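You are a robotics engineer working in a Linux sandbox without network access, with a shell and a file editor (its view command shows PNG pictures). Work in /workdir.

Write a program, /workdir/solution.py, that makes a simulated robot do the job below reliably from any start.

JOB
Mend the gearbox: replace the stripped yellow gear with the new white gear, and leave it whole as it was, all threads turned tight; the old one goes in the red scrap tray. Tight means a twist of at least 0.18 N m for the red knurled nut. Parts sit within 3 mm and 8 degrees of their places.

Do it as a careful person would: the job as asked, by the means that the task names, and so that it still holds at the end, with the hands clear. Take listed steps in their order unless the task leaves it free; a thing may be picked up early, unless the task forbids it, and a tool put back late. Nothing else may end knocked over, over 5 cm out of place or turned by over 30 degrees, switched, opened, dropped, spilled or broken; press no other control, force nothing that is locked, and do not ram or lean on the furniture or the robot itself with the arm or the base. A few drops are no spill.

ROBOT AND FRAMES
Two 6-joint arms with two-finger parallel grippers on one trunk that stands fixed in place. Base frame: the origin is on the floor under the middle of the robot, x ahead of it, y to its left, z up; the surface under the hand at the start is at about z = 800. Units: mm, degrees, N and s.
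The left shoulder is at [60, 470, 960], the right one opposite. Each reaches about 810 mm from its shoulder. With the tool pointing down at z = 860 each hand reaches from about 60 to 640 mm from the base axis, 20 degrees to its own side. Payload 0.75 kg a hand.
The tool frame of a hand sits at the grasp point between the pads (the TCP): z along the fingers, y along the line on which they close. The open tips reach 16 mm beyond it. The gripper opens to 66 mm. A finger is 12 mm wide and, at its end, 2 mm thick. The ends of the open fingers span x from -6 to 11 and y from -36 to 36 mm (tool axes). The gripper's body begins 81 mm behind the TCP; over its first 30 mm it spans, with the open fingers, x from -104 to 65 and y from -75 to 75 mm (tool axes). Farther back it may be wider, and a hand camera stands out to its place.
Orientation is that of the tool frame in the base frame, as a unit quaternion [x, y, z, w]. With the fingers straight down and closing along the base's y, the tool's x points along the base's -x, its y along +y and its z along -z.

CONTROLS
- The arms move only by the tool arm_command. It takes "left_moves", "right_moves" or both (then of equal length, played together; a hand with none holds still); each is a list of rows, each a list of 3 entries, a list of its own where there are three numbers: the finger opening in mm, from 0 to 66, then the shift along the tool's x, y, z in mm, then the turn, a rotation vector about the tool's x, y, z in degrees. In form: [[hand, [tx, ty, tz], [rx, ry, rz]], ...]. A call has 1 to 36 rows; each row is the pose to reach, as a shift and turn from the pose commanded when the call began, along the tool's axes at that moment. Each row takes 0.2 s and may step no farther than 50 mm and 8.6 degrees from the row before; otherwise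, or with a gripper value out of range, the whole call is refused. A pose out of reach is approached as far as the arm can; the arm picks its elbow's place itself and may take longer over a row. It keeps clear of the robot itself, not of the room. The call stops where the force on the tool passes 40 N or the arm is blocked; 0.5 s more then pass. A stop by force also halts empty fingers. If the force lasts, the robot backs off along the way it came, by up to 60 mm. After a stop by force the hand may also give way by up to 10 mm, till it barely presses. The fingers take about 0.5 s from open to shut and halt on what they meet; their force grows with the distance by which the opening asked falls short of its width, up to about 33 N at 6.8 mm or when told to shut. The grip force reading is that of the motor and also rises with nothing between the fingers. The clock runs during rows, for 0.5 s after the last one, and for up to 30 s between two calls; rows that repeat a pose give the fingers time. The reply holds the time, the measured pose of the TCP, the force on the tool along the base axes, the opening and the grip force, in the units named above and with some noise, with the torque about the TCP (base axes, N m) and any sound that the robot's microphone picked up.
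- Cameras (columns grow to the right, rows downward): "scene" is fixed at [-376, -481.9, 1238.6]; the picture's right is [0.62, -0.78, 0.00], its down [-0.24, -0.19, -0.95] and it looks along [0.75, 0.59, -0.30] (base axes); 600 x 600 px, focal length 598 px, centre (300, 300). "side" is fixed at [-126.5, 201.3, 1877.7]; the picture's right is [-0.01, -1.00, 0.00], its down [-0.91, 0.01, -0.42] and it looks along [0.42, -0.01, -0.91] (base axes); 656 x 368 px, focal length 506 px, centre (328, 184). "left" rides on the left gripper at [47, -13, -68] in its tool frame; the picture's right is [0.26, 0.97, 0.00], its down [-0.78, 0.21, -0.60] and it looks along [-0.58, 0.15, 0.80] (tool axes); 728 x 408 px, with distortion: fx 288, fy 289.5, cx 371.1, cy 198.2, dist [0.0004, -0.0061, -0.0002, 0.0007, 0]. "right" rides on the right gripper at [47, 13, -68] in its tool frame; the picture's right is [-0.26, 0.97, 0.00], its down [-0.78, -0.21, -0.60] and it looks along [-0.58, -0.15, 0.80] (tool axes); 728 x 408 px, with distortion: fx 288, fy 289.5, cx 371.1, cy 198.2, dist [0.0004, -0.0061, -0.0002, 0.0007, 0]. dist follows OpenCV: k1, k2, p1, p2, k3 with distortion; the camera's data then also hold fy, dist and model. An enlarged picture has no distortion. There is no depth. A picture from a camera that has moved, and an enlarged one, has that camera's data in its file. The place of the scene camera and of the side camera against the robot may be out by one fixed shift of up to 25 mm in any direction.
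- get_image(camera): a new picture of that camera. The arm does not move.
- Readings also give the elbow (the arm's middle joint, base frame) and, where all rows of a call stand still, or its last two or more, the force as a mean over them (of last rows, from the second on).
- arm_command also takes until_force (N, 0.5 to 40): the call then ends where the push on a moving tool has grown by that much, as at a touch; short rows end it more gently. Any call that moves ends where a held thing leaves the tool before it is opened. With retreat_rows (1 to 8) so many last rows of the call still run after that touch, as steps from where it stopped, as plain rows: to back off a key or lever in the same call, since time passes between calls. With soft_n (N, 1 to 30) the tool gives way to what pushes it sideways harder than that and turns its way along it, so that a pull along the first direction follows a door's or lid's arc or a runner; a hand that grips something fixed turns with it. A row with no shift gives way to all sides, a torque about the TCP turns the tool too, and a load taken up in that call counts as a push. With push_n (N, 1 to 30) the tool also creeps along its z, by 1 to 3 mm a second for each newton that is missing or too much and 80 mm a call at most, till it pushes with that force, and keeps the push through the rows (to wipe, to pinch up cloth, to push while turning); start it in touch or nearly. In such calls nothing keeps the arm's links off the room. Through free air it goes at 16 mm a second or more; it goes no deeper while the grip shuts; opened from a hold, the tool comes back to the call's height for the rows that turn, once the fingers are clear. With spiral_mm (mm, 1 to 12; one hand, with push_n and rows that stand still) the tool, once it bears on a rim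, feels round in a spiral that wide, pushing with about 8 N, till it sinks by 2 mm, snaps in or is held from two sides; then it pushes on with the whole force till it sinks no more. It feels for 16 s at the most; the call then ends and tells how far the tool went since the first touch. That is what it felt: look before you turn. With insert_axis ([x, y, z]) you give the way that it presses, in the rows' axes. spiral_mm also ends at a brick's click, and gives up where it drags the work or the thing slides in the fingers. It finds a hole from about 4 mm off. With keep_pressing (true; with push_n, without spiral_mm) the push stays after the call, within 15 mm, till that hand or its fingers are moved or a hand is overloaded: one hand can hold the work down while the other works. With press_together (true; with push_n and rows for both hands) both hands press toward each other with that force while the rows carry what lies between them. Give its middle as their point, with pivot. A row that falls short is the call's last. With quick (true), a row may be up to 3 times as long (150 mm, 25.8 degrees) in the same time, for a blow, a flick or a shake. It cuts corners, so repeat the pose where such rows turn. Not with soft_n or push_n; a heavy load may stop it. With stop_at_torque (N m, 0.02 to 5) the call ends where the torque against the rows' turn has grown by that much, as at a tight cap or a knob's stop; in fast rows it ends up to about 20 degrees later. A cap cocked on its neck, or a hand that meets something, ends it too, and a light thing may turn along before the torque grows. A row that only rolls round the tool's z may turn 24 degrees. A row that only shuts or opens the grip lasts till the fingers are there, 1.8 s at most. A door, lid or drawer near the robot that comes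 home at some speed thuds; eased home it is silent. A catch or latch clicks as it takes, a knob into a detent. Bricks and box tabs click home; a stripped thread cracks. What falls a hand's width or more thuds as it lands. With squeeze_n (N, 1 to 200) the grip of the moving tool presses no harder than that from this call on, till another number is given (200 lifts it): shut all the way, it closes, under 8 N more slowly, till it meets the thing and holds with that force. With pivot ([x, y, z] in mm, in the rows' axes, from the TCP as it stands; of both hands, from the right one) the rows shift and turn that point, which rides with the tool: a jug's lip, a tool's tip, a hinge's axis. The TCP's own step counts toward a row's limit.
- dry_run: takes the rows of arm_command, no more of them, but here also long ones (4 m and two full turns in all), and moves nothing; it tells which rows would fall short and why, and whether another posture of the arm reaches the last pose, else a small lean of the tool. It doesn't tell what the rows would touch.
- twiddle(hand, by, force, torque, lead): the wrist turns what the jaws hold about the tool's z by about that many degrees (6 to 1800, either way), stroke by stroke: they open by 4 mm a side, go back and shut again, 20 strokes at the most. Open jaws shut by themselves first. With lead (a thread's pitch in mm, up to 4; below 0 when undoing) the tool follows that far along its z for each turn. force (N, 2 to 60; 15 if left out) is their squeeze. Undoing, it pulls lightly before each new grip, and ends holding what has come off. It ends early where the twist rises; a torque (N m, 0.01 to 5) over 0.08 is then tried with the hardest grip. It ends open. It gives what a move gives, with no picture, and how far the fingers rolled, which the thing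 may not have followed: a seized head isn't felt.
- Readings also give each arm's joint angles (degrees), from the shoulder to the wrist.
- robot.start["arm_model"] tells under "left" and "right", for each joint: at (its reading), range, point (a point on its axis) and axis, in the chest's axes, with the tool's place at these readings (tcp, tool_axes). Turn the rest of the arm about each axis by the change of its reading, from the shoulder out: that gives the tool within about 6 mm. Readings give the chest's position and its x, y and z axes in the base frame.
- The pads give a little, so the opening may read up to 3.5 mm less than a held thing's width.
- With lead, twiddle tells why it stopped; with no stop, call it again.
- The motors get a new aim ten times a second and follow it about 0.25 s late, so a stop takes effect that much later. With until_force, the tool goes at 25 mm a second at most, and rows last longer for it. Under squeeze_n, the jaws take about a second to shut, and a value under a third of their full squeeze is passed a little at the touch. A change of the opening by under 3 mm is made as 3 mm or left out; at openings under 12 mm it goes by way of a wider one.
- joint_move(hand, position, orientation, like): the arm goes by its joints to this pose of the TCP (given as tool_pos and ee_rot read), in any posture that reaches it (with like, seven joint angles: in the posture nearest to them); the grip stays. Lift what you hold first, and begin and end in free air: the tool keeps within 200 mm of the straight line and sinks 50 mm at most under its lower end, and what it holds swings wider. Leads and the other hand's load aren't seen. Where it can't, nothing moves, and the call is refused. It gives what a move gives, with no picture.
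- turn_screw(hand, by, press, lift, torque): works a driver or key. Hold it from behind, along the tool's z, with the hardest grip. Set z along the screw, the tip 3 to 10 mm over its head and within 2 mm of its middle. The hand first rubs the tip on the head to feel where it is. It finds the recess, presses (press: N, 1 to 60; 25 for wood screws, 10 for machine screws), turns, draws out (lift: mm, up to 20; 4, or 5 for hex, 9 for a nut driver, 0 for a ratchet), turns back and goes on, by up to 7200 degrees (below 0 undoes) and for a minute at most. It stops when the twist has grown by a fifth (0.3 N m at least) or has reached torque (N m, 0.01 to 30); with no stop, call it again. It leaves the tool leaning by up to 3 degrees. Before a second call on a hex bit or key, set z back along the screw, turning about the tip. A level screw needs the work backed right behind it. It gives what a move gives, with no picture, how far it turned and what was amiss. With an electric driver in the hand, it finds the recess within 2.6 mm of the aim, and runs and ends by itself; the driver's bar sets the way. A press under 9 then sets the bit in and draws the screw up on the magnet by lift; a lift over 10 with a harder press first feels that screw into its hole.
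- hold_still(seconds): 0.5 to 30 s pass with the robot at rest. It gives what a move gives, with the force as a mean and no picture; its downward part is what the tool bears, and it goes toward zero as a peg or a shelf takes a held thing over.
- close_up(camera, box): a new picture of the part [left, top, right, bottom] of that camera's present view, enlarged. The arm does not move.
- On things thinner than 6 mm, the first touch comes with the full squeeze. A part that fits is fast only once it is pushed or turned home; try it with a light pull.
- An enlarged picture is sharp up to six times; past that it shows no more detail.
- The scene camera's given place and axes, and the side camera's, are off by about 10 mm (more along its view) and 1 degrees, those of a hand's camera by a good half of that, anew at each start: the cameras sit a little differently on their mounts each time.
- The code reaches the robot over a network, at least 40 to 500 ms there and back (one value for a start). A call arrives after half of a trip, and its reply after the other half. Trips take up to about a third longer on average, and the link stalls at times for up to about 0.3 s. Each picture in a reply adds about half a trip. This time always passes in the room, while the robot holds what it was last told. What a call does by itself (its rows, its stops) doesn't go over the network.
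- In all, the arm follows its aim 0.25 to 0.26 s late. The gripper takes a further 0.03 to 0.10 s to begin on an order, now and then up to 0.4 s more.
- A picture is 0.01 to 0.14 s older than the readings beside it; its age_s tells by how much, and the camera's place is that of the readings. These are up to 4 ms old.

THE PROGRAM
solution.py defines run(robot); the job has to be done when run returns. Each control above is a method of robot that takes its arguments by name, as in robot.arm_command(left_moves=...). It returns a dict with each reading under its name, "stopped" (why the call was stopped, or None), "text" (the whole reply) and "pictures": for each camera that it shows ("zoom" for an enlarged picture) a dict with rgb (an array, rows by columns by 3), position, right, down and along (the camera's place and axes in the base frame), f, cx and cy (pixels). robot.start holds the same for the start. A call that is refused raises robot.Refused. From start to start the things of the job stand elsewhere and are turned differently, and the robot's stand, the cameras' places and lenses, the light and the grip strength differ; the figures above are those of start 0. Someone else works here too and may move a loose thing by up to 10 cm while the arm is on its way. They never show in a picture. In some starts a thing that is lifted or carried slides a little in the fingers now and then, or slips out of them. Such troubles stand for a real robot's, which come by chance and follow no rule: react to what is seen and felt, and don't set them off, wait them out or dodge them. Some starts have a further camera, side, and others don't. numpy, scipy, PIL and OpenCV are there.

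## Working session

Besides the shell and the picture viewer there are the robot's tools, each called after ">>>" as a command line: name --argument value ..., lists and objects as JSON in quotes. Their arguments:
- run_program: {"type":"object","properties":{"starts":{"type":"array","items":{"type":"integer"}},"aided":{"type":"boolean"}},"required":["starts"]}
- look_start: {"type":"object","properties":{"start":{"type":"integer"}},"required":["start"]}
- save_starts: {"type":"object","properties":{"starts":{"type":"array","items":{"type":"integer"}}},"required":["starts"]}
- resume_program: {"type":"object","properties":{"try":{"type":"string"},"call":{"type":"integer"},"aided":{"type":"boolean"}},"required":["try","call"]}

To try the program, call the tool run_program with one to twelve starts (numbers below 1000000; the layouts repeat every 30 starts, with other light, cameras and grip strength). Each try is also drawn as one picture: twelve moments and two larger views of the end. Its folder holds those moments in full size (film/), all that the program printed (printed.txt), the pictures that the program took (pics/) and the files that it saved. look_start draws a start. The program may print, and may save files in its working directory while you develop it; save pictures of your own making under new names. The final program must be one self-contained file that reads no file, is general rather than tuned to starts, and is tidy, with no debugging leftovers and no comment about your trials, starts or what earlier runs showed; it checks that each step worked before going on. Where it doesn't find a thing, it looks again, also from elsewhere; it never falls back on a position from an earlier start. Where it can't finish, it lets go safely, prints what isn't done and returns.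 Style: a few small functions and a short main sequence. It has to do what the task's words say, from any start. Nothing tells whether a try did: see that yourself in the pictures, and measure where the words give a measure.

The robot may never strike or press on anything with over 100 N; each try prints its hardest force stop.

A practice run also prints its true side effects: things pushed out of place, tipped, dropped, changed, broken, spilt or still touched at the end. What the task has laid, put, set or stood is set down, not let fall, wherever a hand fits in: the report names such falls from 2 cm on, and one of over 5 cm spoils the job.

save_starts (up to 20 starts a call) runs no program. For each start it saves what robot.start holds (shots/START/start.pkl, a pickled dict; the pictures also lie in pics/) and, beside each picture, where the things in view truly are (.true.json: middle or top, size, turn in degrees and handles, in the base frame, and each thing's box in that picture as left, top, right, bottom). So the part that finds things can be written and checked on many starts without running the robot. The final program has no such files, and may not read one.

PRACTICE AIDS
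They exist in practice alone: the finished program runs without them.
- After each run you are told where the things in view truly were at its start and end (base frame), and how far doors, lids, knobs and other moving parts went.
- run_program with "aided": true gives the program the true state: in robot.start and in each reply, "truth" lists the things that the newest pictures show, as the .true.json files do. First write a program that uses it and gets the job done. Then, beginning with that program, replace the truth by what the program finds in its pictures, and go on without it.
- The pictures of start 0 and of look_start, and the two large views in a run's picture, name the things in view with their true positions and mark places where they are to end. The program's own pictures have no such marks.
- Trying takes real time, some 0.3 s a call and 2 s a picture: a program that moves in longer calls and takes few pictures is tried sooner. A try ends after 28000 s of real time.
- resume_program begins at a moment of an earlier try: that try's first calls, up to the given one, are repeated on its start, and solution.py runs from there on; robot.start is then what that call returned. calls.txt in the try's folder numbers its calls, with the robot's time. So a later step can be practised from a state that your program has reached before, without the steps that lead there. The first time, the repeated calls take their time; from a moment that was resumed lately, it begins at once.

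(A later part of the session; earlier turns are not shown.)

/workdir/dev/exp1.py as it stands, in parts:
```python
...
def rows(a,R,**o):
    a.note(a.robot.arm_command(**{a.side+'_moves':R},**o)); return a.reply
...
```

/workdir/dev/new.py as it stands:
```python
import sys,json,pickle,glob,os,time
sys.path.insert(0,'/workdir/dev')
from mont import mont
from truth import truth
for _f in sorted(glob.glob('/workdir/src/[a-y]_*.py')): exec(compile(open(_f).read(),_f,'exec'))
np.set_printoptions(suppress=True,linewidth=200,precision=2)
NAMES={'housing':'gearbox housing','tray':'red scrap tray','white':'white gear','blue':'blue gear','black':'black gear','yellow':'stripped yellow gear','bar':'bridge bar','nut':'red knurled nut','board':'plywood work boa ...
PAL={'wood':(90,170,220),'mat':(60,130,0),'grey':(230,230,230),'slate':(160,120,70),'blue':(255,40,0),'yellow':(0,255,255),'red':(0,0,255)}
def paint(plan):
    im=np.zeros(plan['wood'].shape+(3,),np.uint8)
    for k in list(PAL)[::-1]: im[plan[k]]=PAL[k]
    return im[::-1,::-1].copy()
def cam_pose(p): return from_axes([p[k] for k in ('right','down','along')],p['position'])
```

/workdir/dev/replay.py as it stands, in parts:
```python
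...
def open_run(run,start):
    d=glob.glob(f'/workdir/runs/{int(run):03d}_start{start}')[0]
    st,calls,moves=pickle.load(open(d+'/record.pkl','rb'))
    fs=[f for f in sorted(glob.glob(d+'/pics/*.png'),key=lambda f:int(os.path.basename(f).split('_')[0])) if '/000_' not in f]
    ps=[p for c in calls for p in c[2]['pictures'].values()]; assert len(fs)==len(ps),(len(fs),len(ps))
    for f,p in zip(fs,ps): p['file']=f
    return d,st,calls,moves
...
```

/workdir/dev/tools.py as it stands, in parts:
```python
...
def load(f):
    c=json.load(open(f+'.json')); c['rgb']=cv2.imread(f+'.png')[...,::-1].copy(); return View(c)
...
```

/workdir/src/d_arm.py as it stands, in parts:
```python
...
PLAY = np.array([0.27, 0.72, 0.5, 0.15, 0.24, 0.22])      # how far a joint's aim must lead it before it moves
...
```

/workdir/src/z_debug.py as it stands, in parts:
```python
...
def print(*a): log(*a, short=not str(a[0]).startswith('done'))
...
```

View /workdir/view/b.png

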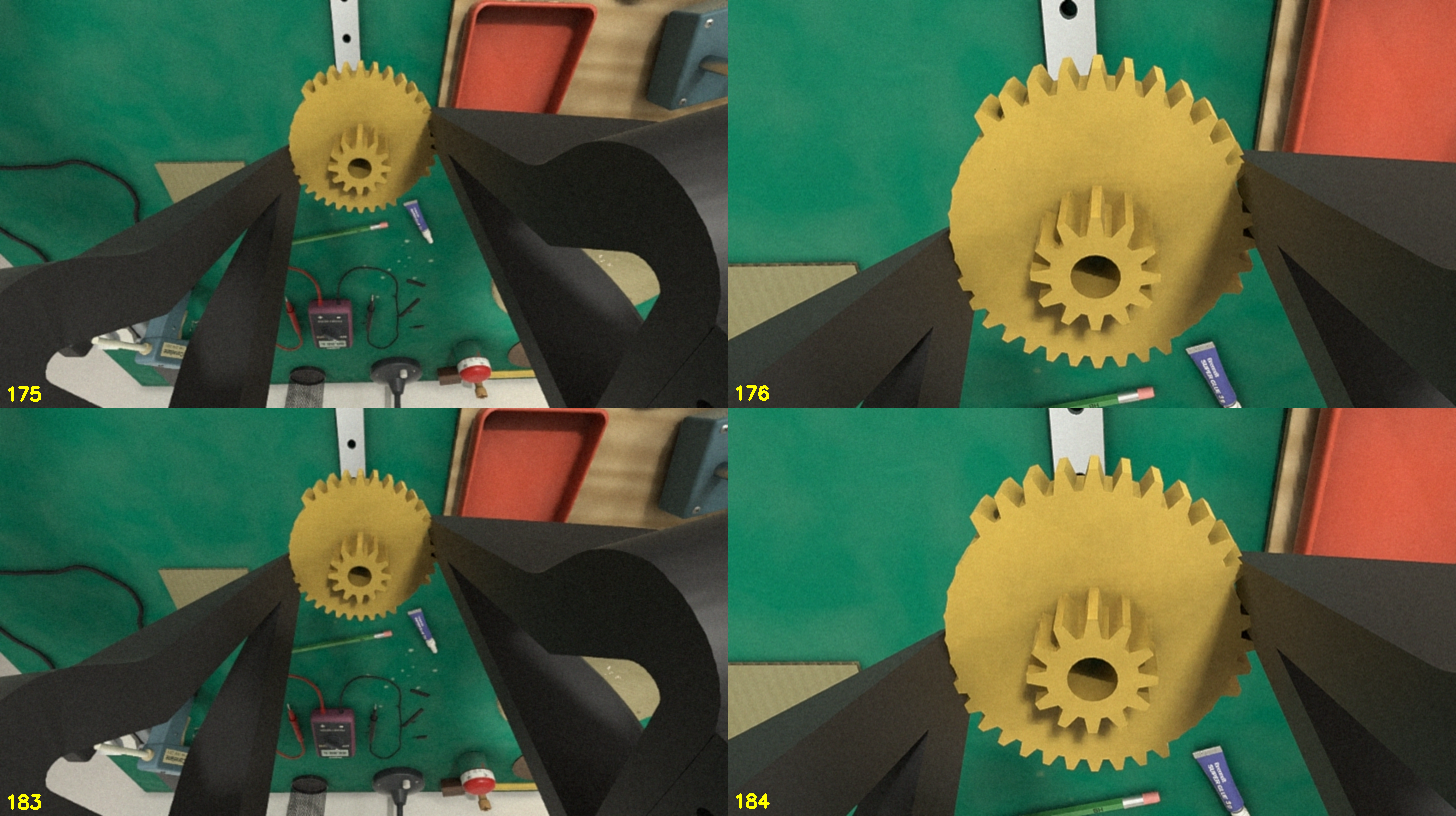

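View /workdir/view/a.png

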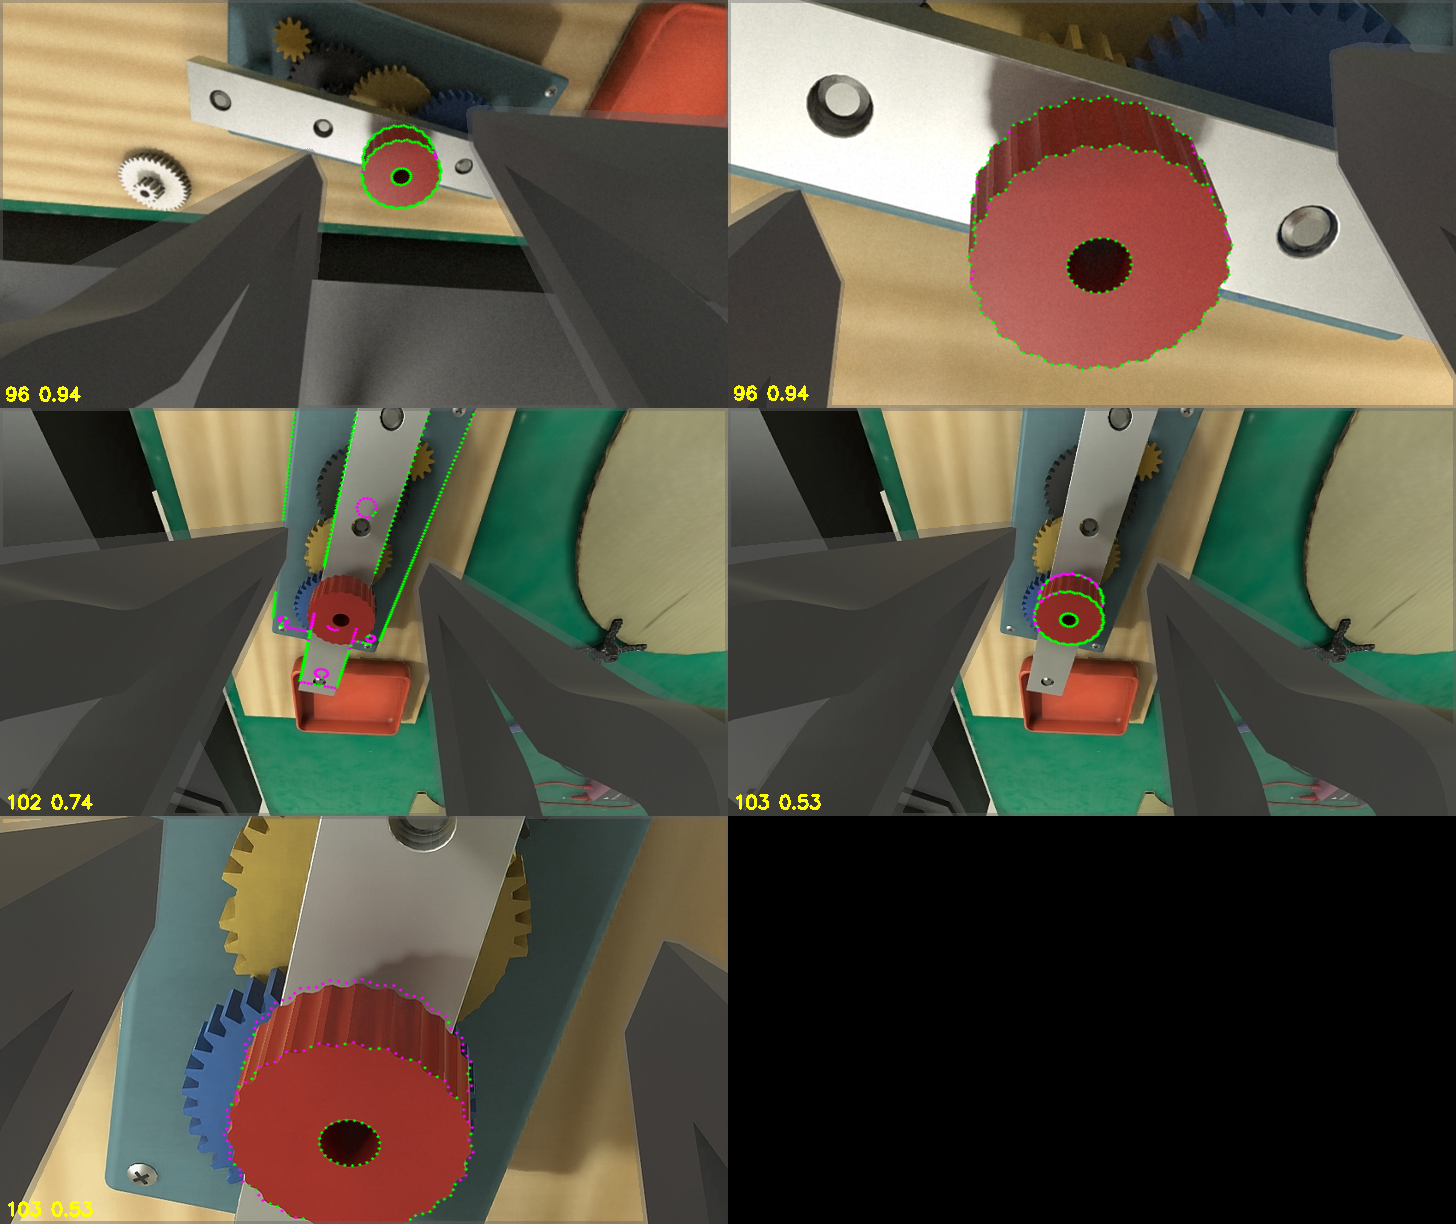

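```bash
cd /workdir; for s in 13 14 11; do echo == $s; awk '/tighten/{f=1} f' runs/021_start$s/log.txt | grep -E "mean_twist|check_mounted|roll|STOPPED|tighten" | cut -c1-130 | head -38; done
```

```text
== 13
293  tighten 
295   check_mounted -> nut 6.1 T(372 151 896 y144 t0 @295) T(372 151 809 y-81 t0 @295)
302   mean_twist -> 0.05 j5 48.6
307   roll 280 j5 140.1 (372.9 156.2 909.4 y-3.3 t0.2) F[ 1.2 -0.7  0. ] M0.11 w25.1
311   roll 280 j5 139.9 (372.9 155.9 909.1 y-3.1 t0.3) F[ 1.2 -0.5 -0.3] M0.10 w25.5
315   roll 280 j5 139.8 (371.6 156.1 908.9 y-3.0 t0.3) F[ 3.1 -2.2  2.1] M0.13 w25.8
319   roll 280 j5 139.4 (372.1 156.3 909.2 y-2.5 t0.3) F[ 0.3  1.3 -0.3] M0.11 w25.5
323   roll 280 j5 139.4 (372.2 156.3 909.2 y-2.7 t0.2) F[-0.1 -0.4  0.3] M0.11 w25.1
327   roll 280 j5 139.9 (373.4 156.0 909.1 y-3.1 t0.3) F[ 0.   1.8 -0.4] M0.09 w25.5
331   roll 280 j5 139.7 (372.2 156.1 909.1 y-2.9 t0.2) F[ 0.9 -0.5  0.8] M0.13 w25.8
335   STOPPED stopped in row 32 (left hand): the torque grew by the amount asked; the commanded pose is now the measured one
335   roll 280 j5 132.2 (372.7 156.3 909.1 y4.6 t0.1) F[ 4.7 -1.8  2.6] M-0.27 w25.1
339   mean_twist -> 0.19 j5 134.9
343   mean_twist -> 0.19 j5 138.9
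347   mean_twist -> 0.20 j5 143.0
351   mean_twist -> 0.25 j5 146.4
355   mean_twist -> 0.22 j5 151.1
359   mean_twist -> 0.25 j5 155.0
363   mean_twist -> 0.14 j5 159.0
367   mean_twist -> 0.06 j5 163.1
368  tighten -> False
368  tighten 
372   check_mounted -> nut 0.2 T(370 151 890 y64 t0 @372) T(370 151 809 y-82 t0 @372)
378   mean_twist -> 0.05 j5 49.2
386   STOPPED stopped in row 2 (left hand): the torque grew by the amount asked; the commanded pose is now the measured one
386   roll 280 j5 -136.9 (370.6 157.0 910.4 y-86.7 t0.1) F[ 0.5  0.7 -0.2] M-0.42 w25.8
390   mean_twist -> 0.17 j5 -134.7
394   mean_twist -> 0.24 j5 -131.0
398   mean_twist -> 0.07 j5 -126.5
402   mean_twist -> 0.25 j5 -122.8
406   mean_twist -> 0.28 j5 -118.9
410   mean_twist -> 0.27 j5 -114.3
414   mean_twist -> 0.26 j5 -110.5
418   mean_twist -> 0.27 j5 -106.8
422   check_mounted -> nut 0.4 T(369 152 890 y59 t0 @422) T(369 152 809 y-83 t0 @422)
422  tighten -> True
422  done: tighten the nut
== 14
283  tighten 
285   check_mounted -> nut 6.1 T(324 -61 896 y-132 t0 @285) T(324 -61 809 y-68 t0 @285)
292   mean_twist -> 0.05 j5 -41.1
296   roll 280 j5 140.1 (326.5 -62.1 909.3 y100.2 t0.2) F[0.5 0.5 0.2] M0.11 w25.5
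302   roll 280 j5 140.1 (326.1 -61.6 909.3 y100.2 t0.1) F[-1.   1.5 -0.2] M0.10 w25.2
307   roll 280 j5 140.1 (326.1 -61.7 908.7 y100.3 t0.1) F[-0.1  1.4 -1. ] M0.08 w25.2
312   roll 280 j5 140.3 (325.7 -61.1 909.5 y100.2 t0.2) F[-2.6 -4.1 -0.4] M0.13 w25.5
318   roll 280 j5 140.0 (325.7 -61.6 909.4 y100.4 t0.1) F[ 3.4  6.  -0.6] M0.09 w25.9
326   roll 280 j5 140.0 (325.6 -63.1 908.4 y100.4 t0.3) F[ 0.2  1.  -0.8] M0.09 w25.2
333   roll 280 j5 140.2 (325.5 -61.7 908.7 y100.2 t0.1) F[-0.4  1.2 -0.6] M0.04 w25.2
338   STOPPED stopped in row 26 (right hand): the torque grew by the amount asked; the commanded pose is now the measured one
338   roll 280 j5 76.4 (323.7 -61.8 909.5 y164.1 t0.2) F[2.3 2.8 1.6] M-0.28 w25.9
342   mean_twist -> 0.15 j5 78.9
346   mean_twist -> 0.07 j5 83.3
350   mean_twist -> 0.10 j5 87.1
354   mean_twist -> 0.14 j5 91.1
358   mean_twist -> 0.19 j5 95.0
362   mean_twist -> 0.19 j5 99.1
366   mean_twist -> 0.17 j5 103.0
370   mean_twist -> 0.07 j5 106.7
371  tighten -> False
371  tighten 
375   check_mounted -> nut 0.1 T(323 -61 890 y-143 t0 @375) T(323 -61 809 y-67 t0 @375)
384   mean_twist -> 0.06 j5 -41.2
388   STOPPED stopped in row 2 (right hand): the torque grew by the amount asked; the commanded pose is now the measured one
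388   roll 280 j5 -136.7 (325.4 -62.9 910.1 y17.3 t0.2) F[2.1 3.2 0.4] M-0.50 w25.2
392   mean_twist -> 0.17 j5 -134.8
396   mean_twist -> 0.27 j5 -131.1
400   mean_twist -> 0.29 j5 -126.9
404   mean_twist -> 0.28 j5 -122.9
408   mean_twist -> 0.23 j5 -119.0
412   mean_twist -> 0.15 j5 -114.8
416   mean_twist -> 0.16 j5 -110.6
420   mean_twist -> 0.23 j5 -106.8
421  tighten -> False
421  tighten 
425   check_mounted -> nut 0.1 T(322 -62 890 y-155 t0 @425) T(322 -62 809 y-68 t0 @425)
431   mean_twist -> 0.03 j5 -40.1
== 11
287  tighten 
289   check_mounted -> nut 6.0 T(393 -74 896 y114 t0 @289) T(393 -74 809 y-99 t0 @289)
295   mean_twist -> 0.08 j5 -21.3
301   roll 280 j5 140.2 (393.9 -72.6 908.5 y88.8 t0.1) F[3.6 5.2 1.4] M0.10 w25.1
305   roll 280 j5 139.4 (394.0 -71.4 908.4 y89.6 t0.2) F[-2.9 -1.2 -0.2] M0.07 w25.1
309   roll 280 j5 140.0 (393.9 -72.3 908.9 y88.9 t0.2) F[-2.6 -3.4 -0.1] M0.12 w25.9
313   roll 280 j5 139.5 (393.9 -71.4 908.9 y89.6 t0.1) F[-3.8 -3.1 -0.3] M0.13 w25.1
318   roll 280 j5 140.5 (394.2 -72.2 909.4 y88.4 t0.1) F[0.6 0.7 0.1] M0.05 w25.1
322   roll 280 j5 139.5 (394.3 -71.5 909.0 y89.6 t0.2) F[-0.8 -0.4 -0.6] M0.11 w25.7
326   roll 280 j5 140.1 (394.2 -71.5 909.3 y89.0 t0.2) F[-3.1 -3.3  0.7] M0.11 w25.9
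330   STOPPED stopped in row 31 (right hand): the torque grew by the amount asked; the commanded pose is now the measured one
330   roll 280 j5 122.1 (394.2 -72.3 909.4 y106.9 t0.1) F[1.8 2.4 0.9] M-0.27 w25.1
334   mean_twist -> 0.17 j5 124.8
338   mean_twist -> 0.20 j5 128.8
342   mean_twist -> 0.23 j5 132.5
346   mean_twist -> 0.24 j5 136.6
350   mean_twist -> 0.25 j5 140.7
354   mean_twist -> 0.25 j5 144.5
358   mean_twist -> 0.17 j5 148.5
362   mean_twist -> 0.18 j5 152.6
363  tighten -> False
363  tighten 
368   check_mounted -> nut -0.1 T(393 -75 890 y47 t0 @368) T(393 -75 809 y-100 t0 @368)
375   mean_twist -> 0.08 j5 -20.6
379   STOPPED stopped in row 2 (right hand): the torque grew by the amount asked; the commanded pose is now the measured one
379   roll 280 j5 -136.4 (396.9 -73.2 911.0 y5.1 t0.1) F[1.8 2.8 0.4] M-0.39 w25.1
383   mean_twist -> 0.19 j5 -133.8
387   mean_twist -> 0.21 j5 -130.0
391   mean_twist -> 0.26 j5 -126.1
395   mean_twist -> 0.19 j5 -121.5
399   mean_twist -> 0.16 j5 -117.4
403   mean_twist -> 0.17 j5 -113.9
407   mean_twist -> 0.22 j5 -110.0
411   mean_twist -> 0.19 j5 -105.7
412  tighten -> False
412  tighten 
416   check_mounted -> nut -0.1 T(392 -74 890 y45 t0 @416) T(392 -74 809 y-100 t0 @416)
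422   mean_twist -> 0.08 j5 -20.1
```

```bash
cd /workdir/dev && python - <<'E'
from replay import *
d,s0,calls,moves=open_run(21,13)
for n,kw,r in calls[::-1]:
    if r.get('truth'):
        for t in r['truth']:
            if 'nut' in t['name'] or 'housing' in t['name']: print(t)
        break
k=[i for i,c in enumerate(calls) if c[0]=='arm_command' and c[2]['stopped']]
print(k); print(calls[k[-1]][2]['text'][:1200])
E
ls ../runs/021_start13
```

```text
{'name': 'gearbox housing', 'centre': [369.0, 152.0, 854.0], 'size': [170.0, 80.0, 90.0], 'yaw': -83.0, 'tilt': 0, 'foot_top_z': [809.0, 899.0]}
{'name': 'red knurled nut', 'centre': [369.0, 152.0, 898.0], 'size': [27.0, 27.0, 16.0], 'yaw': 59.0, 'tilt': 0, 'foot_top_z': [890.0, 906.0]}
[334, 385]
t: 1094.8
left_tool_pos: [370.6, 157.0, 913.5]
left_ee_rot: [0.726, -0.688, -0.01, 0.014]
left_wrist_force: [0.5, 0.7, -0.2]
left_moment: [0.01, -0.04, -0.42]
left_grip_width: 25.8
left_gripper_force: 32.8
left_joint angles: [44.4, 21.2, 0.0, 89.4, 1.9, 70.5, 136.9]
left_elbow: [177.0, 355.0, 1218.1]
right_tool_pos: [218.8, -381.9, 1113.2]
right_ee_rot: [-0.013, 1.0, 0.016, 0.015]
right_wrist_force: [-0.5, -0.6, -0.6]
right_moment: [-0.02, -0.02, -0.02]
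right_grip_width: 66.1
right_gripper_force: 0.2
right_joint angles: [28.1, -33.9, 0.0, 110.3, 0.8, 101.3, 26.7]
right_elbow: [-44.1, -526.1, 1242.0]
left joints allow a turn about the tool's z of: [310.0, -30.0]
chest position: [-0.0, -0.0, 959.9]
chest axes: [[1.0, 0.0, -0.0001], [0.0, 1.0, 0.0], [0.0001, 0.0, 1.0]]
stopped in row 2 (left hand): the torque grew by the amount asked; the commanded pose is now the measured one
calls.txt
film
film.png
log.txt
pics
printed.txt
record.pkl
solution.py
```

```bash
cd /workdir/dev && cat > tw.py <<'E'
# tw.py RUN START a b : roll, j5, twist per call
from replay import *
d,s0,calls,moves=open_run(*sys.argv[1:3]); a,b=map(int,sys.argv[3:5]); line=''
for k in range(a,min(b,len(calls))+1):
    n,kw,r=calls[k-1]
    if n!='arm_command': continue
    side='left' if 'left_moves' in kw else 'right'; rows=kw[side+'_moves']
    j=r[side+'_joint angles'][6]*(-1 if side=='left' else 1)
    if abs(rows[-1][2][2])>1e-3 or rows[-1][0]>0: print(line); line='%d roll %.0f w%.1f:'%(k,rows[-1][2][2],r[side+'_grip_width'])
    line+=' [t%.1f j%.1f M%.2f%s]'%(r['t']%100,j,r[side+'_moment'][2],' STOP'*bool(r['stopped']))
print(line)
E
python tw.py 21 13 334 419; python tw.py 21 13 28 48
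```

```text
 [t86.6 j-139.4 M-0.03]
335 roll 280 w25.1: [t97.7 j132.2 M-0.27 STOP]
336 roll 4 w25.1: [t99.5 j134.6 M0.27] [t1.3 j134.8 M0.18] [t3.0 j134.8 M0.17] [t4.8 j134.9 M0.18]
340 roll 4 w25.1: [t6.6 j138.5 M0.32] [t8.4 j138.8 M0.20] [t10.1 j138.9 M0.18] [t11.9 j138.9 M0.19]
344 roll 4 w25.1: [t13.7 j142.6 M0.33] [t15.4 j142.9 M0.27] [t17.2 j143.0 M0.18] [t18.9 j143.0 M0.14]
348 roll 4 w25.1: [t20.6 j146.0 M0.48] [t22.4 j146.3 M0.29] [t24.1 j146.4 M0.26] [t25.9 j146.4 M0.23]
352 roll 4 w25.5: [t27.7 j150.7 M0.45] [t29.4 j151.0 M0.28] [t31.2 j151.1 M0.20] [t32.9 j151.1 M0.19]
356 roll 4 w25.5: [t34.6 j154.6 M0.42] [t36.4 j154.8 M0.27] [t38.3 j154.9 M0.25] [t40.0 j155.0 M0.24]
360 roll 4 w25.5: [t41.8 j158.9 M0.38] [t43.5 j159.0 M0.13] [t45.2 j159.0 M0.14] [t47.0 j159.0 M0.17]
364 roll 4 w25.5: [t48.8 j163.1 M0.12] [t50.5 j163.1 M0.05] [t52.3 j163.1 M0.09] [t54.1 j163.1 M0.07]
368 roll 0 w45.2: [t55.6 j163.1 M0.12]
369 roll -1 w38.4: [t58.2 j161.9 M-0.02]
370 roll -125 w38.4: [t64.7 j37.5 M-0.03]
373 roll 1 w38.4: [t69.2 j37.4 M0.01]
374 roll 0 w38.4: [t71.4 j37.5 M-0.05]
375 roll 12 w38.4: [t73.2 j49.0 M0.11]
376 roll 0 w38.4: [t74.9 j49.0 M0.05]
377 roll 0 w38.4: [t76.7 j49.0 M0.06]
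378 roll 0 w38.4: [t78.5 j49.2 M0.04]
379 roll 0 w38.4: [t79.8 j49.2 M0.06]
380 roll -189 w38.4: [t83.3 j-139.3 M-0.05]
381 roll 0 w38.4: [t85.5 j-139.3 M-0.01]
382 roll 0 w38.4: [t87.7 j-139.3 M-0.02]
383 roll 0 w38.4: [t89.8 j-139.3 M-0.01]
384 roll 0 w38.4: [t92.0 j-139.3 M-0.02] [t93.5 j-139.3 M-0.04]
386 roll 280 w25.8: [t94.8 j-136.9 M-0.42 STOP]
387 roll 4 w25.8: [t96.6 j-135.0 M0.30] [t98.3 j-134.8 M0.21] [t0.0 j-134.8 M0.13] [t1.8 j-134.7 M0.16]
391 roll 4 w25.8: [t3.5 j-131.1 M0.26] [t5.2 j-131.0 M0.25] [t7.0 j-131.0 M0.23] [t8.9 j-131.0 M0.23]
395 roll 4 w25.1: [t10.7 j-126.7 M0.10] [t12.4 j-126.6 M0.07] [t14.2 j-126.5 M0.04] [t15.9 j-126.5 M0.08]
399 roll 4 w25.1: [t17.6 j-123.1 M0.35] [t19.4 j-122.9 M0.28] [t21.1 j-122.9 M0.22] [t22.9 j-122.8 M0.25]
403 roll 4 w25.1: [t24.7 j-119.3 M0.44] [t26.4 j-119.0 M0.33] [t28.2 j-118.9 M0.26] [t30.0 j-118.9 M0.26]
407 roll 4 w25.1: [t31.7 j-114.8 M0.47] [t33.5 j-114.5 M0.29] [t35.2 j-114.4 M0.27] [t36.9 j-114.3 M0.22]
411 roll 4 w25.5: [t38.7 j-110.9 M0.49] [t40.5 j-110.6 M0.27] [t42.2 j-110.5 M0.25] [t43.9 j-110.5 M0.25]
415 roll 4 w25.8: [t45.7 j-107.1 M0.46] [t47.5 j-106.9 M0.31] [t49.3 j-106.8 M0.26] [t51.0 j-106.8 M0.24]
419 roll 0 w44.5: [t52.6 j-106.1 M0.03]

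29 roll -0 w66.1: [t40.2 j42.0 M-0.06]
30 roll 13 w66.1: [t45.4 j26.6 M0.09]
31 roll 80 w38.0: [t50.4 j35.8 M-0.05]
32 roll 0 w38.0: [t54.1 j37.0 M0.05]
35 roll -1 w38.0: [t58.7 j36.6 M0.04]
36 roll 0 w38.0: [t60.8 j36.2 M0.00]
37 roll 0 w38.0: [t63.0 j36.7 M-0.04]
38 roll -0 w38.0: [t65.2 j36.7 M-0.07]
39 roll 0 w38.0: [t66.6 j36.7 M-0.09]
40 roll 103 w38.0: [t69.1 j139.5 M0.06] [t70.7 j139.7 M0.02]
42 roll -25 w25.1: [t73.5 j115.4 M-0.12]
43 roll 0 w38.0: [t75.1 j115.4 M-0.09]
44 roll 25 w38.0: [t77.1 j139.3 M0.07] [t78.7 j139.3 M0.03]
46 roll -280 w25.5: [t83.2 j-140.1 M-0.07]
47 roll 0 w38.4: [t84.9 j-140.1 M-0.10]
48 roll 280 w38.4: [t89.1 j139.4 M0.03]
```

```bash
cd /workdir; awk '/tighten/{f=1} f' runs/021_start8/log.txt | grep -vE "mean_twist" | cut -c1-150 | head -24; grep -n "check_mounted -> nut" runs/02[01]_start*/log.txt | awk -F: '{split($1,a,"/"); if (c[a[2]]++<2) print a[2], $3}' | cut -c1-120
```

```text
281  tighten 
282   find -> box 0.83 (343.4 -28.7 808.8 y-92.4 t0.1) d[-0.1  0.  -0.2]
282   level -> right lean [ 1.6 -0.5 -1.4] rise 1.9
283   find -> nut 0.88 (342.8 -28.0 896.5 y-88.0 t1.0) d[-0.7  0.9  6.5]
283   check_mounted -> nut 6.5 T(341 -27 896 y-165 t0 @283) T(341 -28 809 y-93 t0 @283)
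293   roll 280 j5 139.9 (342.1 -26.6 910.2 y97.2 t0.4) F[-5.  -5.   0.2] M0.10 w25.9
298   roll 280 j5 139.9 (341.2 -25.9 908.9 y97.2 t0.1) F[ 2.6  5.5 -0.8] M0.08 w25.1
303   roll 280 j5 139.9 (340.5 -25.9 908.3 y97.2 t0.1) F[-0.9  1.   0.9] M0.08 w25.1
308   roll 280 j5 140.1 (340.1 -24.2 908.7 y97.2 t0.5) F[ 0.2  1.4 -0.1] M0.04 w25.4
313   roll 280 j5 140.0 (338.0 -22.9 909.4 y97.4 t0.6) F[1.7 8.1 0.7] M0.08 w25.1
318   roll 280 j5 140.2 (335.5 -22.7 909.8 y97.4 t0.5) F[-5.8 -5.6 -0.6] M0.06 w24.8
323   roll 280 j5 139.8 (339.5 -23.5 909.3 y97.6 t0.7) F[-2.  -1.6 -0.2] M0.09 w23.2
328   STOPPED stopped in row 33 (right hand): the torque grew by the amount asked; the commanded pose is now the measured one
328   roll 280 j5 138.5 (344.1 -26.7 909.6 y98.5 t0.6) F[1.4 3.3 1.2] M-0.26 w24.8
361  tighten -> False
361  tighten 
365   find -> box 0.29 (344.3 -23.3 811.5 y-95.2 t0.2) d[0.7 5.6 2.5]
365   spots slate 0.31[346 -30 108]
365   find -> box 0.87 (346.0 -33.7 809.0 y-73.5 t0.5) d[ 0.  -3.7  0. ]
365   level -> right lean [ 2.1 -0.5 -1.4] rise 1.8
366   find -> nut 0.76 (344.3 -32.9 889.7 y-78.9 t0.5) d[-0.7  0.2 -0.3]
366   check_mounted -> nut -0.3 T(343 -33 890 y144 t0 @366) T(343 -33 809 y-74 t0 @366)
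379   STOPPED stopped in row 3 (right hand): the torque grew by the amount asked; the commanded pose is now the measured one
379   roll 280 j5 -134.3 (345.8 -32.4 909.5 y11.0 t0.4) F[2.5 4.9 2. ] M-0.42 w25.1
021_start1  34   check_mounted -> nut 0.1 T(398 47 890 y-85 t0 @34) T(398 47 809 y-85 t0 @34)
021_start1  95   check_mounted -> nut 5.9 T(398 47 896 y-149 t0 @95) T(398 47 809 y-85 t0 @95)
021_start10  34   check_mounted -> nut 0.3 T(402 65 890 y-103 t0 @34) T(402 65 809 y-103 t0 @34)
021_start10 107   check_mounted -> nut 5.9 T(402 65 896 y-171 t0 @107) T(402 65 809 y-103 t0 @107)
021_start11  30   check_mounted -> nut 0.0 T(393 -74 890 y-100 t0 @30) T(393 -74 809 y-100 t0 @30)
021_start11  95   check_mounted -> nut 5.7 T(393 -74 896 y111 t0 @95) T(393 -74 809 y-99 t0 @95)
021_start12  31   check_mounted -> nut 0.2 T(343 -57 890 y-106 t0 @31) T(343 -57 809 y-106 t0 @31)
021_start12 103   check_mounted -> nut 6.6 T(343 -57 896 y-173 t0 @103) T(343 -57 809 y-106 t0 @103)
021_start13  34   check_mounted -> nut -0.0 T(372 151 890 y-81 t0 @34) T(372 151 809 y-81 t0 @34)
021_start13 102   check_mounted -> nut 5.9 T(372 151 896 y135 t0 @102) T(372 151 809 y-81 t0 @102)
021_start14  30   check_mounted -> nut 0.1 T(324 -61 890 y-68 t0 @30) T(324 -61 809 y-68 t0 @30)
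021_start14  94   check_mounted -> nut 5.9 T(324 -61 896 y-132 t0 @94) T(324 -61 809 y-68 t0 @94)
021_start3  34   check_mounted -> nut 0.2 T(393 42 890 y-64 t0 @34) T(393 42 809 y-64 t0 @34)
021_start3  85   check_mounted -> nut 7.7 T(393 43 896 y-131 t0 @85) T(393 43 809 y-64 t0 @85)
021_start5  34   check_mounted -> nut 0.1 T(321 26 890 y-73 t0 @34) T(321 26 809 y-73 t0 @34)
021_start5 106   check_mounted -> nut 6.1 T(321 26 896 y-137 t0 @106) T(321 26 809 y-73 t0 @106)
021_start6  34   check_mounted -> nut 0.2 T(307 -191 890 y-77 t0 @34) T(307 -191 809 y-77 t0 @34)
021_start6 126   check_mounted -> nut 6.3 T(307 -191 896 y-143 t0 @126) T(308 -190 809 y-77 t0 @126)
021_start7  32   check_mounted -> nut 0.3 T(333 -7 890 y-101 t0 @32) T(333 -7 809 y-101 t0 @32)
021_start7  96   check_mounted -> nut 6.2 T(333 -7 896 y-166 t0 @96) T(333 -7 809 y-101 t0 @96)
021_start8  32   check_mounted -> nut 0.5 T(341 -28 890 y-93 t0 @32) T(341 -28 809 y-93 t0 @32)
021_start8  91   check_mounted -> nut 6.2 T(341 -27 896 y-157 t0 @91) T(341 -28 809 y-93 t0 @91)
021_start9  32   check_mounted -> nut 0.7 T(402 -45 890 y-90 t0 @32) T(402 -45 809 y-90 t0 @32)
```

```bash
cd /workdir/dev && python - <<'E'
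from replay import *
d,s0,calls,moves=open_run(21,8)
for k in range(284,330):
    n,kw,r=calls[k-1]
    if n!='arm_command': continue
    side='left' if 'left_moves' in kw else 'right'; rows=kw[side+'_moves']
    R=Rotation.from_quat(r[side+'_ee_rot']).as_matrix()
    print(k,len(rows),'open',rows[-1][0],'roll %4.0f'%rows[-1][2][2],'pos',np.round(np.array(r[side+'_tool_pos'])-[343.4,-28.7,907.6],1),'F',r[side+'_wrist_force'],'w',r[side+'_grip_width'],'toolx',R[:2,0].round(1))
E
```

```text
284 8 open 38 roll   -0 pos [ 0.1 -1.1 12.4] F [-3.4, -3.8, -2.4] w 38.1 toolx [-0. -1.]
285 6 open 38 roll    0 pos [-0.3 -0.5  0.3] F [-1.6, -3.8, -1.5] w 38.1 toolx [-0. -1.]
286 4 open 38 roll   12 pos [-0.2  0.7  0.7] F [2.5, 4.4, 0.4] w 38.1 toolx [-0.2 -1. ]
287 4 open 38 roll    0 pos [-0.2  0.7  0.8] F [1.9, 3.6, 0.2] w 38.1 toolx [-0.2 -1. ]
288 4 open 38 roll    0 pos [-0.2  0.7  0.8] F [1.7, 2.8, -1.2] w 38.1 toolx [-0.2 -1. ]
289 4 open 38 roll    0 pos [-0.2  0.6  0.9] F [3.0, 4.0, 0.4] w 38.1 toolx [-0.2 -1. ]
290 2 open 38 roll    0 pos [-0.2  0.6  0.9] F [1.7, 3.2, 0.5] w 38.1 toolx [-0.2 -1. ]
291 9 open 38 roll -121 pos [0.  0.7 1.1] F [0.6, 1.6, -0.2] w 38.1 toolx [1.  0.3]
292 2 open 0 roll    0 pos [-0.6  1.   1.4] F [-2.7, -4.5, -0.8] w 25.9 toolx [1.  0.3]
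293 35 open 0 roll  280 pos [-1.3  2.1  0.7] F [-5.0, -5.0, 0.2] w 25.9 toolx [-0.1  1. ]
294 2 open 38 roll    0 pos [-1.5  1.6  0.8] F [-1.2, -2.2, -1.5] w 37.8 toolx [-0.1  1. ]
295 16 open 38 roll -280 pos [-1.   1.4  1.2] F [0.1, 1.6, -0.4] w 37.8 toolx [1.  0.3]
296 6 open 38 roll    0 pos [ 0.4 -0.9 -0.6] F [-1.7, -4.0, -2.3] w 37.8 toolx [1.  0.3]
297 2 open 0 roll    0 pos [-1.2  1.7 -0.2] F [0.5, 2.5, -0.4] w 25.1 toolx [1.  0.3]
298 35 open 0 roll  280 pos [-2.2  2.8 -0.6] F [2.6, 5.5, -0.8] w 25.1 toolx [-0.1  1. ]
299 2 open 38 roll    0 pos [-1.7  3.  -0.7] F [4.8, 7.9, 0.5] w 38.1 toolx [-0.1  1. ]
300 16 open 38 roll -280 pos [-1.2  1.9 -0.3] F [3.3, 5.8, 0.2] w 38.1 toolx [1.  0.3]
301 6 open 38 roll   -0 pos [-0.7  0.  -1. ] F [-0.1, -0.3, -2.5] w 38.1 toolx [1.  0.3]
302 2 open 0 roll    0 pos [-2.4  2.1 -0.6] F [-2.0, -2.5, 0.1] w 25.1 toolx [1.  0.3]
303 35 open 0 roll  280 pos [-2.9  2.8 -1.2] F [-0.9, 1.0, 0.9] w 25.1 toolx [-0.1  1. ]
304 2 open 38 roll    0 pos [-1.5  1.7 -1.2] F [1.6, 2.2, -0.8] w 38.1 toolx [-0.1  1. ]
305 16 open 38 roll -280 pos [-1.   1.7 -0.8] F [2.4, 4.9, -0.7] w 38.1 toolx [1.  0.3]
306 6 open 38 roll    0 pos [ 0.   0.6 -0.1] F [2.3, 3.2, -0.9] w 38.1 toolx [1.  0.3]
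307 2 open 0 roll    0 pos [-1.1  2.5 -0.1] F [2.8, 3.1, 0.4] w 25.4 toolx [0.9 0.3]
308 35 open 0 roll  280 pos [-3.3  4.5 -0.8] F [0.2, 1.4, -0.1] w 25.4 toolx [-0.1  1. ]
309 2 open 38 roll    0 pos [-1.   2.  -0.5] F [-0.7, 0.6, -0.6] w 38.3 toolx [-0.1  1. ]
310 16 open 38 roll -280 pos [-0.8  1.1  0.2] F [-1.5, -1.1, -1.0] w 38.3 toolx [1.  0.3]
311 6 open 38 roll    0 pos [ 0.7 -0.4  0. ] F [-3.4, -4.1, -2.0] w 38.3 toolx [1.  0.3]
312 2 open 0 roll    0 pos [-1.6  3.   0.6] F [0.8, 2.2, 0.1] w 25.4 toolx [0.9 0.3]
313 35 open 0 roll  280 pos [-5.4  5.8 -0.1] F [1.7, 8.1, 0.7] w 25.1 toolx [-0.2  1. ]
314 2 open 38 roll    0 pos [ 0.1  0.9 -0.2] F [-0.1, 0.4, -1.3] w 38.1 toolx [-0.1  1. ]
315 16 open 38 roll -280 pos [0.8 0.9 1.4] F [0.4, 1.0, -0.7] w 38.1 toolx [1.  0.3]
316 6 open 38 roll    0 pos [-0.3 -0.5  0.3] F [-2.8, -5.1, -2.0] w 38.1 toolx [1.  0.3]
317 2 open 0 roll    0 pos [-2.1  3.7  0.8] F [-0.2, 1.7, 0.0] w 25.1 toolx [1.  0.3]
318 35 open 0 roll  280 pos [-7.9  6.   0.3] F [-5.8, -5.6, -0.6] w 24.8 toolx [-0.2  1. ]
319 2 open 38 roll    0 pos [-2.3  0.5  0.8] F [-2.6, -4.7, -1.3] w 37.8 toolx [-0.1  1. ]
320 16 open 38 roll -280 pos [-0.1  2.   3.4] F [-3.1, -1.8, -1.0] w 37.8 toolx [1.  0.3]
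321 6 open 38 roll    0 pos [ 0.1 -0.5  0.4] F [-3.2, -5.0, -2.3] w 37.8 toolx [1.  0.3]
322 2 open 0 roll    0 pos [-2.   3.3  1. ] F [-1.6, 0.1, 0.0] w 23.5 toolx [0.9 0.3]
323 35 open 0 roll  280 pos [-3.9  5.2 -0.2] F [-2.0, -1.6, -0.2] w 23.2 toolx [-0.2  1. ]
324 2 open 38 roll    0 pos [-0.7  1.8  0.2] F [1.6, 1.6, -1.2] w 38.1 toolx [-0.1  1. ]
325 16 open 38 roll -280 pos [0.  1.  0.3] F [-1.1, -0.2, -2.3] w 38.1 toolx [1.  0.3]
326 6 open 38 roll    0 pos [-0.4  0.1  0.6] F [-1.9, -1.4, -1.6] w 38.1 toolx [1.  0.3]
327 2 open 0 roll    0 pos [ 0.9 -1.3  0.4] F [-0.8, -1.2, 0.2] w 25.1 toolx [1.  0.3]
328 35 open 0 roll  280 pos [0.7 2.  0.1] F [1.4, 3.3, 1.2] w 24.8 toolx [-0.2  1. ]
329 4 open 0 roll    4 pos [0.9 2.2 0.1] F [0.6, -1.2, 0.3] w 24.8 toolx [-0.1  1. ]
```

```bash
cd /workdir/dev && cat > k1.py <<'E'
from replay import *
np.set_printoptions(precision=2,suppress=True,linewidth=220,sign=' ',floatmode='fixed')
seqs=[]
for st in (1,3,5,6,7,8,9,10,11,12,13,14):
    d,s0,calls,moves=open_run(21,st)
    for side in ('left','right'):
        dr=np.zeros(6); seq=[]
        for sd,q0,p2,p1,q,dr1,n,free,e in moves:
            if sd!=side: continue
            tot=p1-q0; last=p1-p2; share=min(1,norm(last)/max(norm(tot),1e-6))
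            s=np.clip(last/share/0.06,-1,1)
            seq.append((q0,p1,q,s,dr+PLAY*s,free,e,dr)); dr=dr1
        seqs.append((st,side,seq))
pickle.dump(seqs,open('seqs.pkl','wb'))
# edge observations
for st,side,seq in seqs:
    E=[[],[]]
    out=[]
    for j in range(6):
        b=[]
        for a,c in zip(seq,seq[1:]):
            if a[5] and c[5] and abs(c[1]-c[0])[:3].max()<4 and a[3][j]*c[3][j]<-.99 and min(abs(a[2]-a[0])[j],abs(c[2]-c[0])[j])>.1:
                ea=a[1][j]+a[4][j]-a[2][j]; ec=c[1][j]+c[4][j]-c[2][j]
                b.append((ea-ec)/2*a[3][j])
        out.append((np.median(b) if b else np.nan,np.std(b) if b else np.nan,len(b)))
    o=np.array(out); print(st,side[0],'play',o[:,0],'sd',o[:,1],o[:,2].astype(int))
E
python k1.py
```

```text
1 l play [ 0.29  0.66  0.29  0.00  0.15  0.25] sd [ 0.07  0.10  0.16  0.04  0.15  0.10] [ 15  17  51  16  22  10]
1 r play [ 0.27   nan  0.54  0.09   nan  0.36] sd [ 0.00   nan  0.18  0.03   nan  0.01] [ 1  0  4  2  0  2]
3 l play [ 0.22  0.67  0.32  0.05  0.17  0.17] sd [ 0.03  0.13  0.19  0.09  0.22  0.11] [ 16  15  48  16  20  21]
3 r play [ 0.30   nan  0.23   nan   nan   nan] sd [ 0.00   nan  0.00   nan   nan   nan] [ 1  0  1  0  0  0]
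5 l play [ 0.19  0.59  0.28  0.10  0.09  0.14] sd [ 0.03  0.00  0.14  0.07  0.05  0.05] [  4   1  13   3   4   6]
5 r play [ 0.31  0.44  0.50  0.10  0.19  0.24] sd [ 0.05  0.11  0.14  0.03  0.19  0.04] [  3   6  11   3   7   3]
6 l play [ 0.28  0.66  0.25   nan  0.23  0.20] sd [ 0.00  0.00  0.19   nan  0.11  0.10] [ 1  1  4  0  2  2]
6 r play [ 0.21  0.56  0.33 -0.02  0.13  0.12] sd [ 0.03  0.08  0.07  0.11  0.05  0.09] [ 12  41  57  10  15  11]
7 l play [ 0.22  0.70  0.39  0.02  0.16  0.21] sd [ 0.00  0.17  0.19  0.18  0.00  0.10] [ 1  2  4  2  1  3]
7 r play [  nan   nan  0.34  0.09  0.21   nan] sd [  nan   nan  0.12  0.03  0.08   nan] [ 0  0  6  4  5  0]
8 l play [  nan  0.67  0.35  0.00 -0.08  0.22] sd [  nan  0.08  0.12  0.05  0.12  0.04] [ 0  4  8  2  2  6]
8 r play [ 0.22  0.67  0.28  0.05  0.17  0.16] sd [ 0.04  0.07  0.14  0.06  0.10  0.05] [ 16  15  52  22  33  18]
9 l play [ 0.13  0.44  0.41 -0.00  0.50  0.09] sd [ 0.00  0.16  0.26  0.09  0.00  0.11] [ 1  3  5  4  1  6]
9 r play [ 0.26  0.58  0.24  0.06  0.10  0.15] sd [ 0.01  0.08  0.17  0.04  0.12  0.03] [  2   5  26   4  12   3]
10 l play [ 0.34  0.66  0.37  0.11  0.08  0.28] sd [ 0.03  0.10  0.18  0.02  0.16  0.06] [  2   4  14   5   4   6]
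10 r play [ 0.19  0.54  0.22  0.10  0.09 -0.00] sd [ 0.00  0.05  0.13  0.00  0.13  0.08] [ 1  3  4  1  4  4]
11 l play [ 0.38  0.56 -0.24  0.07 -0.30  0.41] sd [ 0.00  0.06  0.39  0.00  0.05  0.00] [ 1  4  3  1  2  1]
11 r play [ 0.28  0.70  0.42  0.02  0.19  0.16] sd [ 0.08  0.11  0.15  0.05  0.12  0.10] [ 18  29  67  15  26  25]
12 l play [ nan  nan  nan  nan  nan  nan] sd [ nan  nan  nan  nan  nan  nan] [ 0  0  0  0  0  0]
12 r play [ 0.28  0.56  0.30  0.10  0.16  0.13] sd [ 0.05  0.17  0.11  0.09  0.13  0.05] [  4   7  35   8  14   9]
13 l play [ 0.29  0.63  0.31  0.05  0.16  0.20] sd [ 0.08  0.11  0.09  0.06  0.09  0.11] [ 10  20  38  14  11  16]
13 r play [ nan  nan  nan  nan  nan  nan] sd [ nan  nan  nan  nan  nan  nan] [ 0  0  0  0  0  0]
14 l play [  nan  0.60  0.37  0.08  0.25  0.11] sd [  nan  0.04  0.13  0.00  0.19  0.00] [ 0  2  5  1  4  1]
14 r play [ 0.25  0.66  0.43  0.07  0.16  0.11] sd [ 0.06  0.08  0.12  0.05  0.14  0.06] [ 11  11  26  15  15  18]
```

```bash
cd /workdir/dev && cat > k2.py <<'E'
import pickle, numpy as np
np.set_printoptions(precision=3,suppress=True,linewidth=220,sign=' ',floatmode='fixed')
seqs=pickle.load(open('seqs.pkl','rb'))
def run(P0,sb,qd,qb,R,stuck=True):
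    errs=[[] for _ in range(6)]
    for st,side,seq in seqs:
        x=np.stack([np.zeros(6),P0],1); P=np.array([np.diag([1,(sb*p)**2]) for p in P0])
        for q0,p1,q,s,lead,free,e,dr in seq:
            dist=abs(p1-q0)[:3].max()
            P=P+np.diag([qd**2*dist+.02**2,qb**2*dist])
            if not free or np.linalg.norm(e[:3])>10: continue
            H=np.stack([np.ones(6),s],1); z=p1+lead-q; inn=z-(H*x).sum(1)
            moved=(q-q0)*s>.05
            ok=(abs(s)>.99)&(moved|(stuck&(inn*s>0)))
            if dist<4:
                for j in range(6):
                    if ok[j]: errs[j].append(inn[j])
            K=np.einsum('jab,jb->ja',P,H); S=(K*H).sum(1)+R**2; K=K/S[:,None]*ok[:,None]
            x=x+K*inn.clip(-2,2)[:,None]; P=P-K[:,:,None]*K[:,None,:]*S[:,None,None]
    return np.array([np.sqrt(np.mean(np.square(e))) for e in errs])
errs=[[] for _ in range(6)]
for st,side,seq in seqs:
    for q0,p1,q,s,lead,free,e,dr in seq:
        if free and abs(p1-q0)[:3].max()<4 and np.linalg.norm(e[:3])<10:
            for j in range(6):
                if abs(s[j])>.99: errs[j].append((p1-q)[j])
print('now   ',np.array([np.sqrt(np.mean(np.square(e))) for e in errs]))
N=np.array([.25,.62,.33,.07,.15,.17])
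for args in [(0,.05,0,.12),(0,.03,0,.12),(0,.08,0,.12),(0,.02,0,.15),(.25,.05,0,.12),(.25,.03,0,.15),(.25,.03,.005,.15),(.25,.03,.01,.15),(.25,.02,.005,.15),(.25,.05,.01,.15),(.25,.01,.005,.15)]:
    print(args,run(N,*args))
E
python k2.py
```

```text
now    [ 0.128  0.198  0.303  0.153  0.238  0.190]
(0, 0.05, 0, 0.12) [ 0.160  0.232  0.300  0.157  0.260  0.224]
(0, 0.03, 0, 0.12) [ 0.160  0.232  0.295  0.159  0.256  0.236]
(0, 0.08, 0, 0.12) [ 0.162  0.234  0.307  0.159  0.265  0.220]
(0, 0.02, 0, 0.15) [ 0.168  0.243  0.300  0.179  0.258  0.266]
(0.25, 0.05, 0, 0.12) [ 0.160  0.242  0.302  0.154  0.252  0.217]
(0.25, 0.03, 0, 0.15) [ 0.163  0.258  0.302  0.160  0.250  0.240]
(0.25, 0.03, 0.005, 0.15) [ 0.166  0.257  0.316  0.157  0.252  0.247]
(0.25, 0.03, 0.01, 0.15) [ 0.173  0.273  0.336  0.163  0.259  0.254]
(0.25, 0.02, 0.005, 0.15) [ 0.176  0.275  0.327  0.171  0.253  0.268]
(0.25, 0.05, 0.01, 0.15) [ 0.165  0.254  0.323  0.153  0.260  0.233]
(0.25, 0.01, 0.005, 0.15) [ 0.203  0.306  0.347  0.199  0.259  0.302]
```

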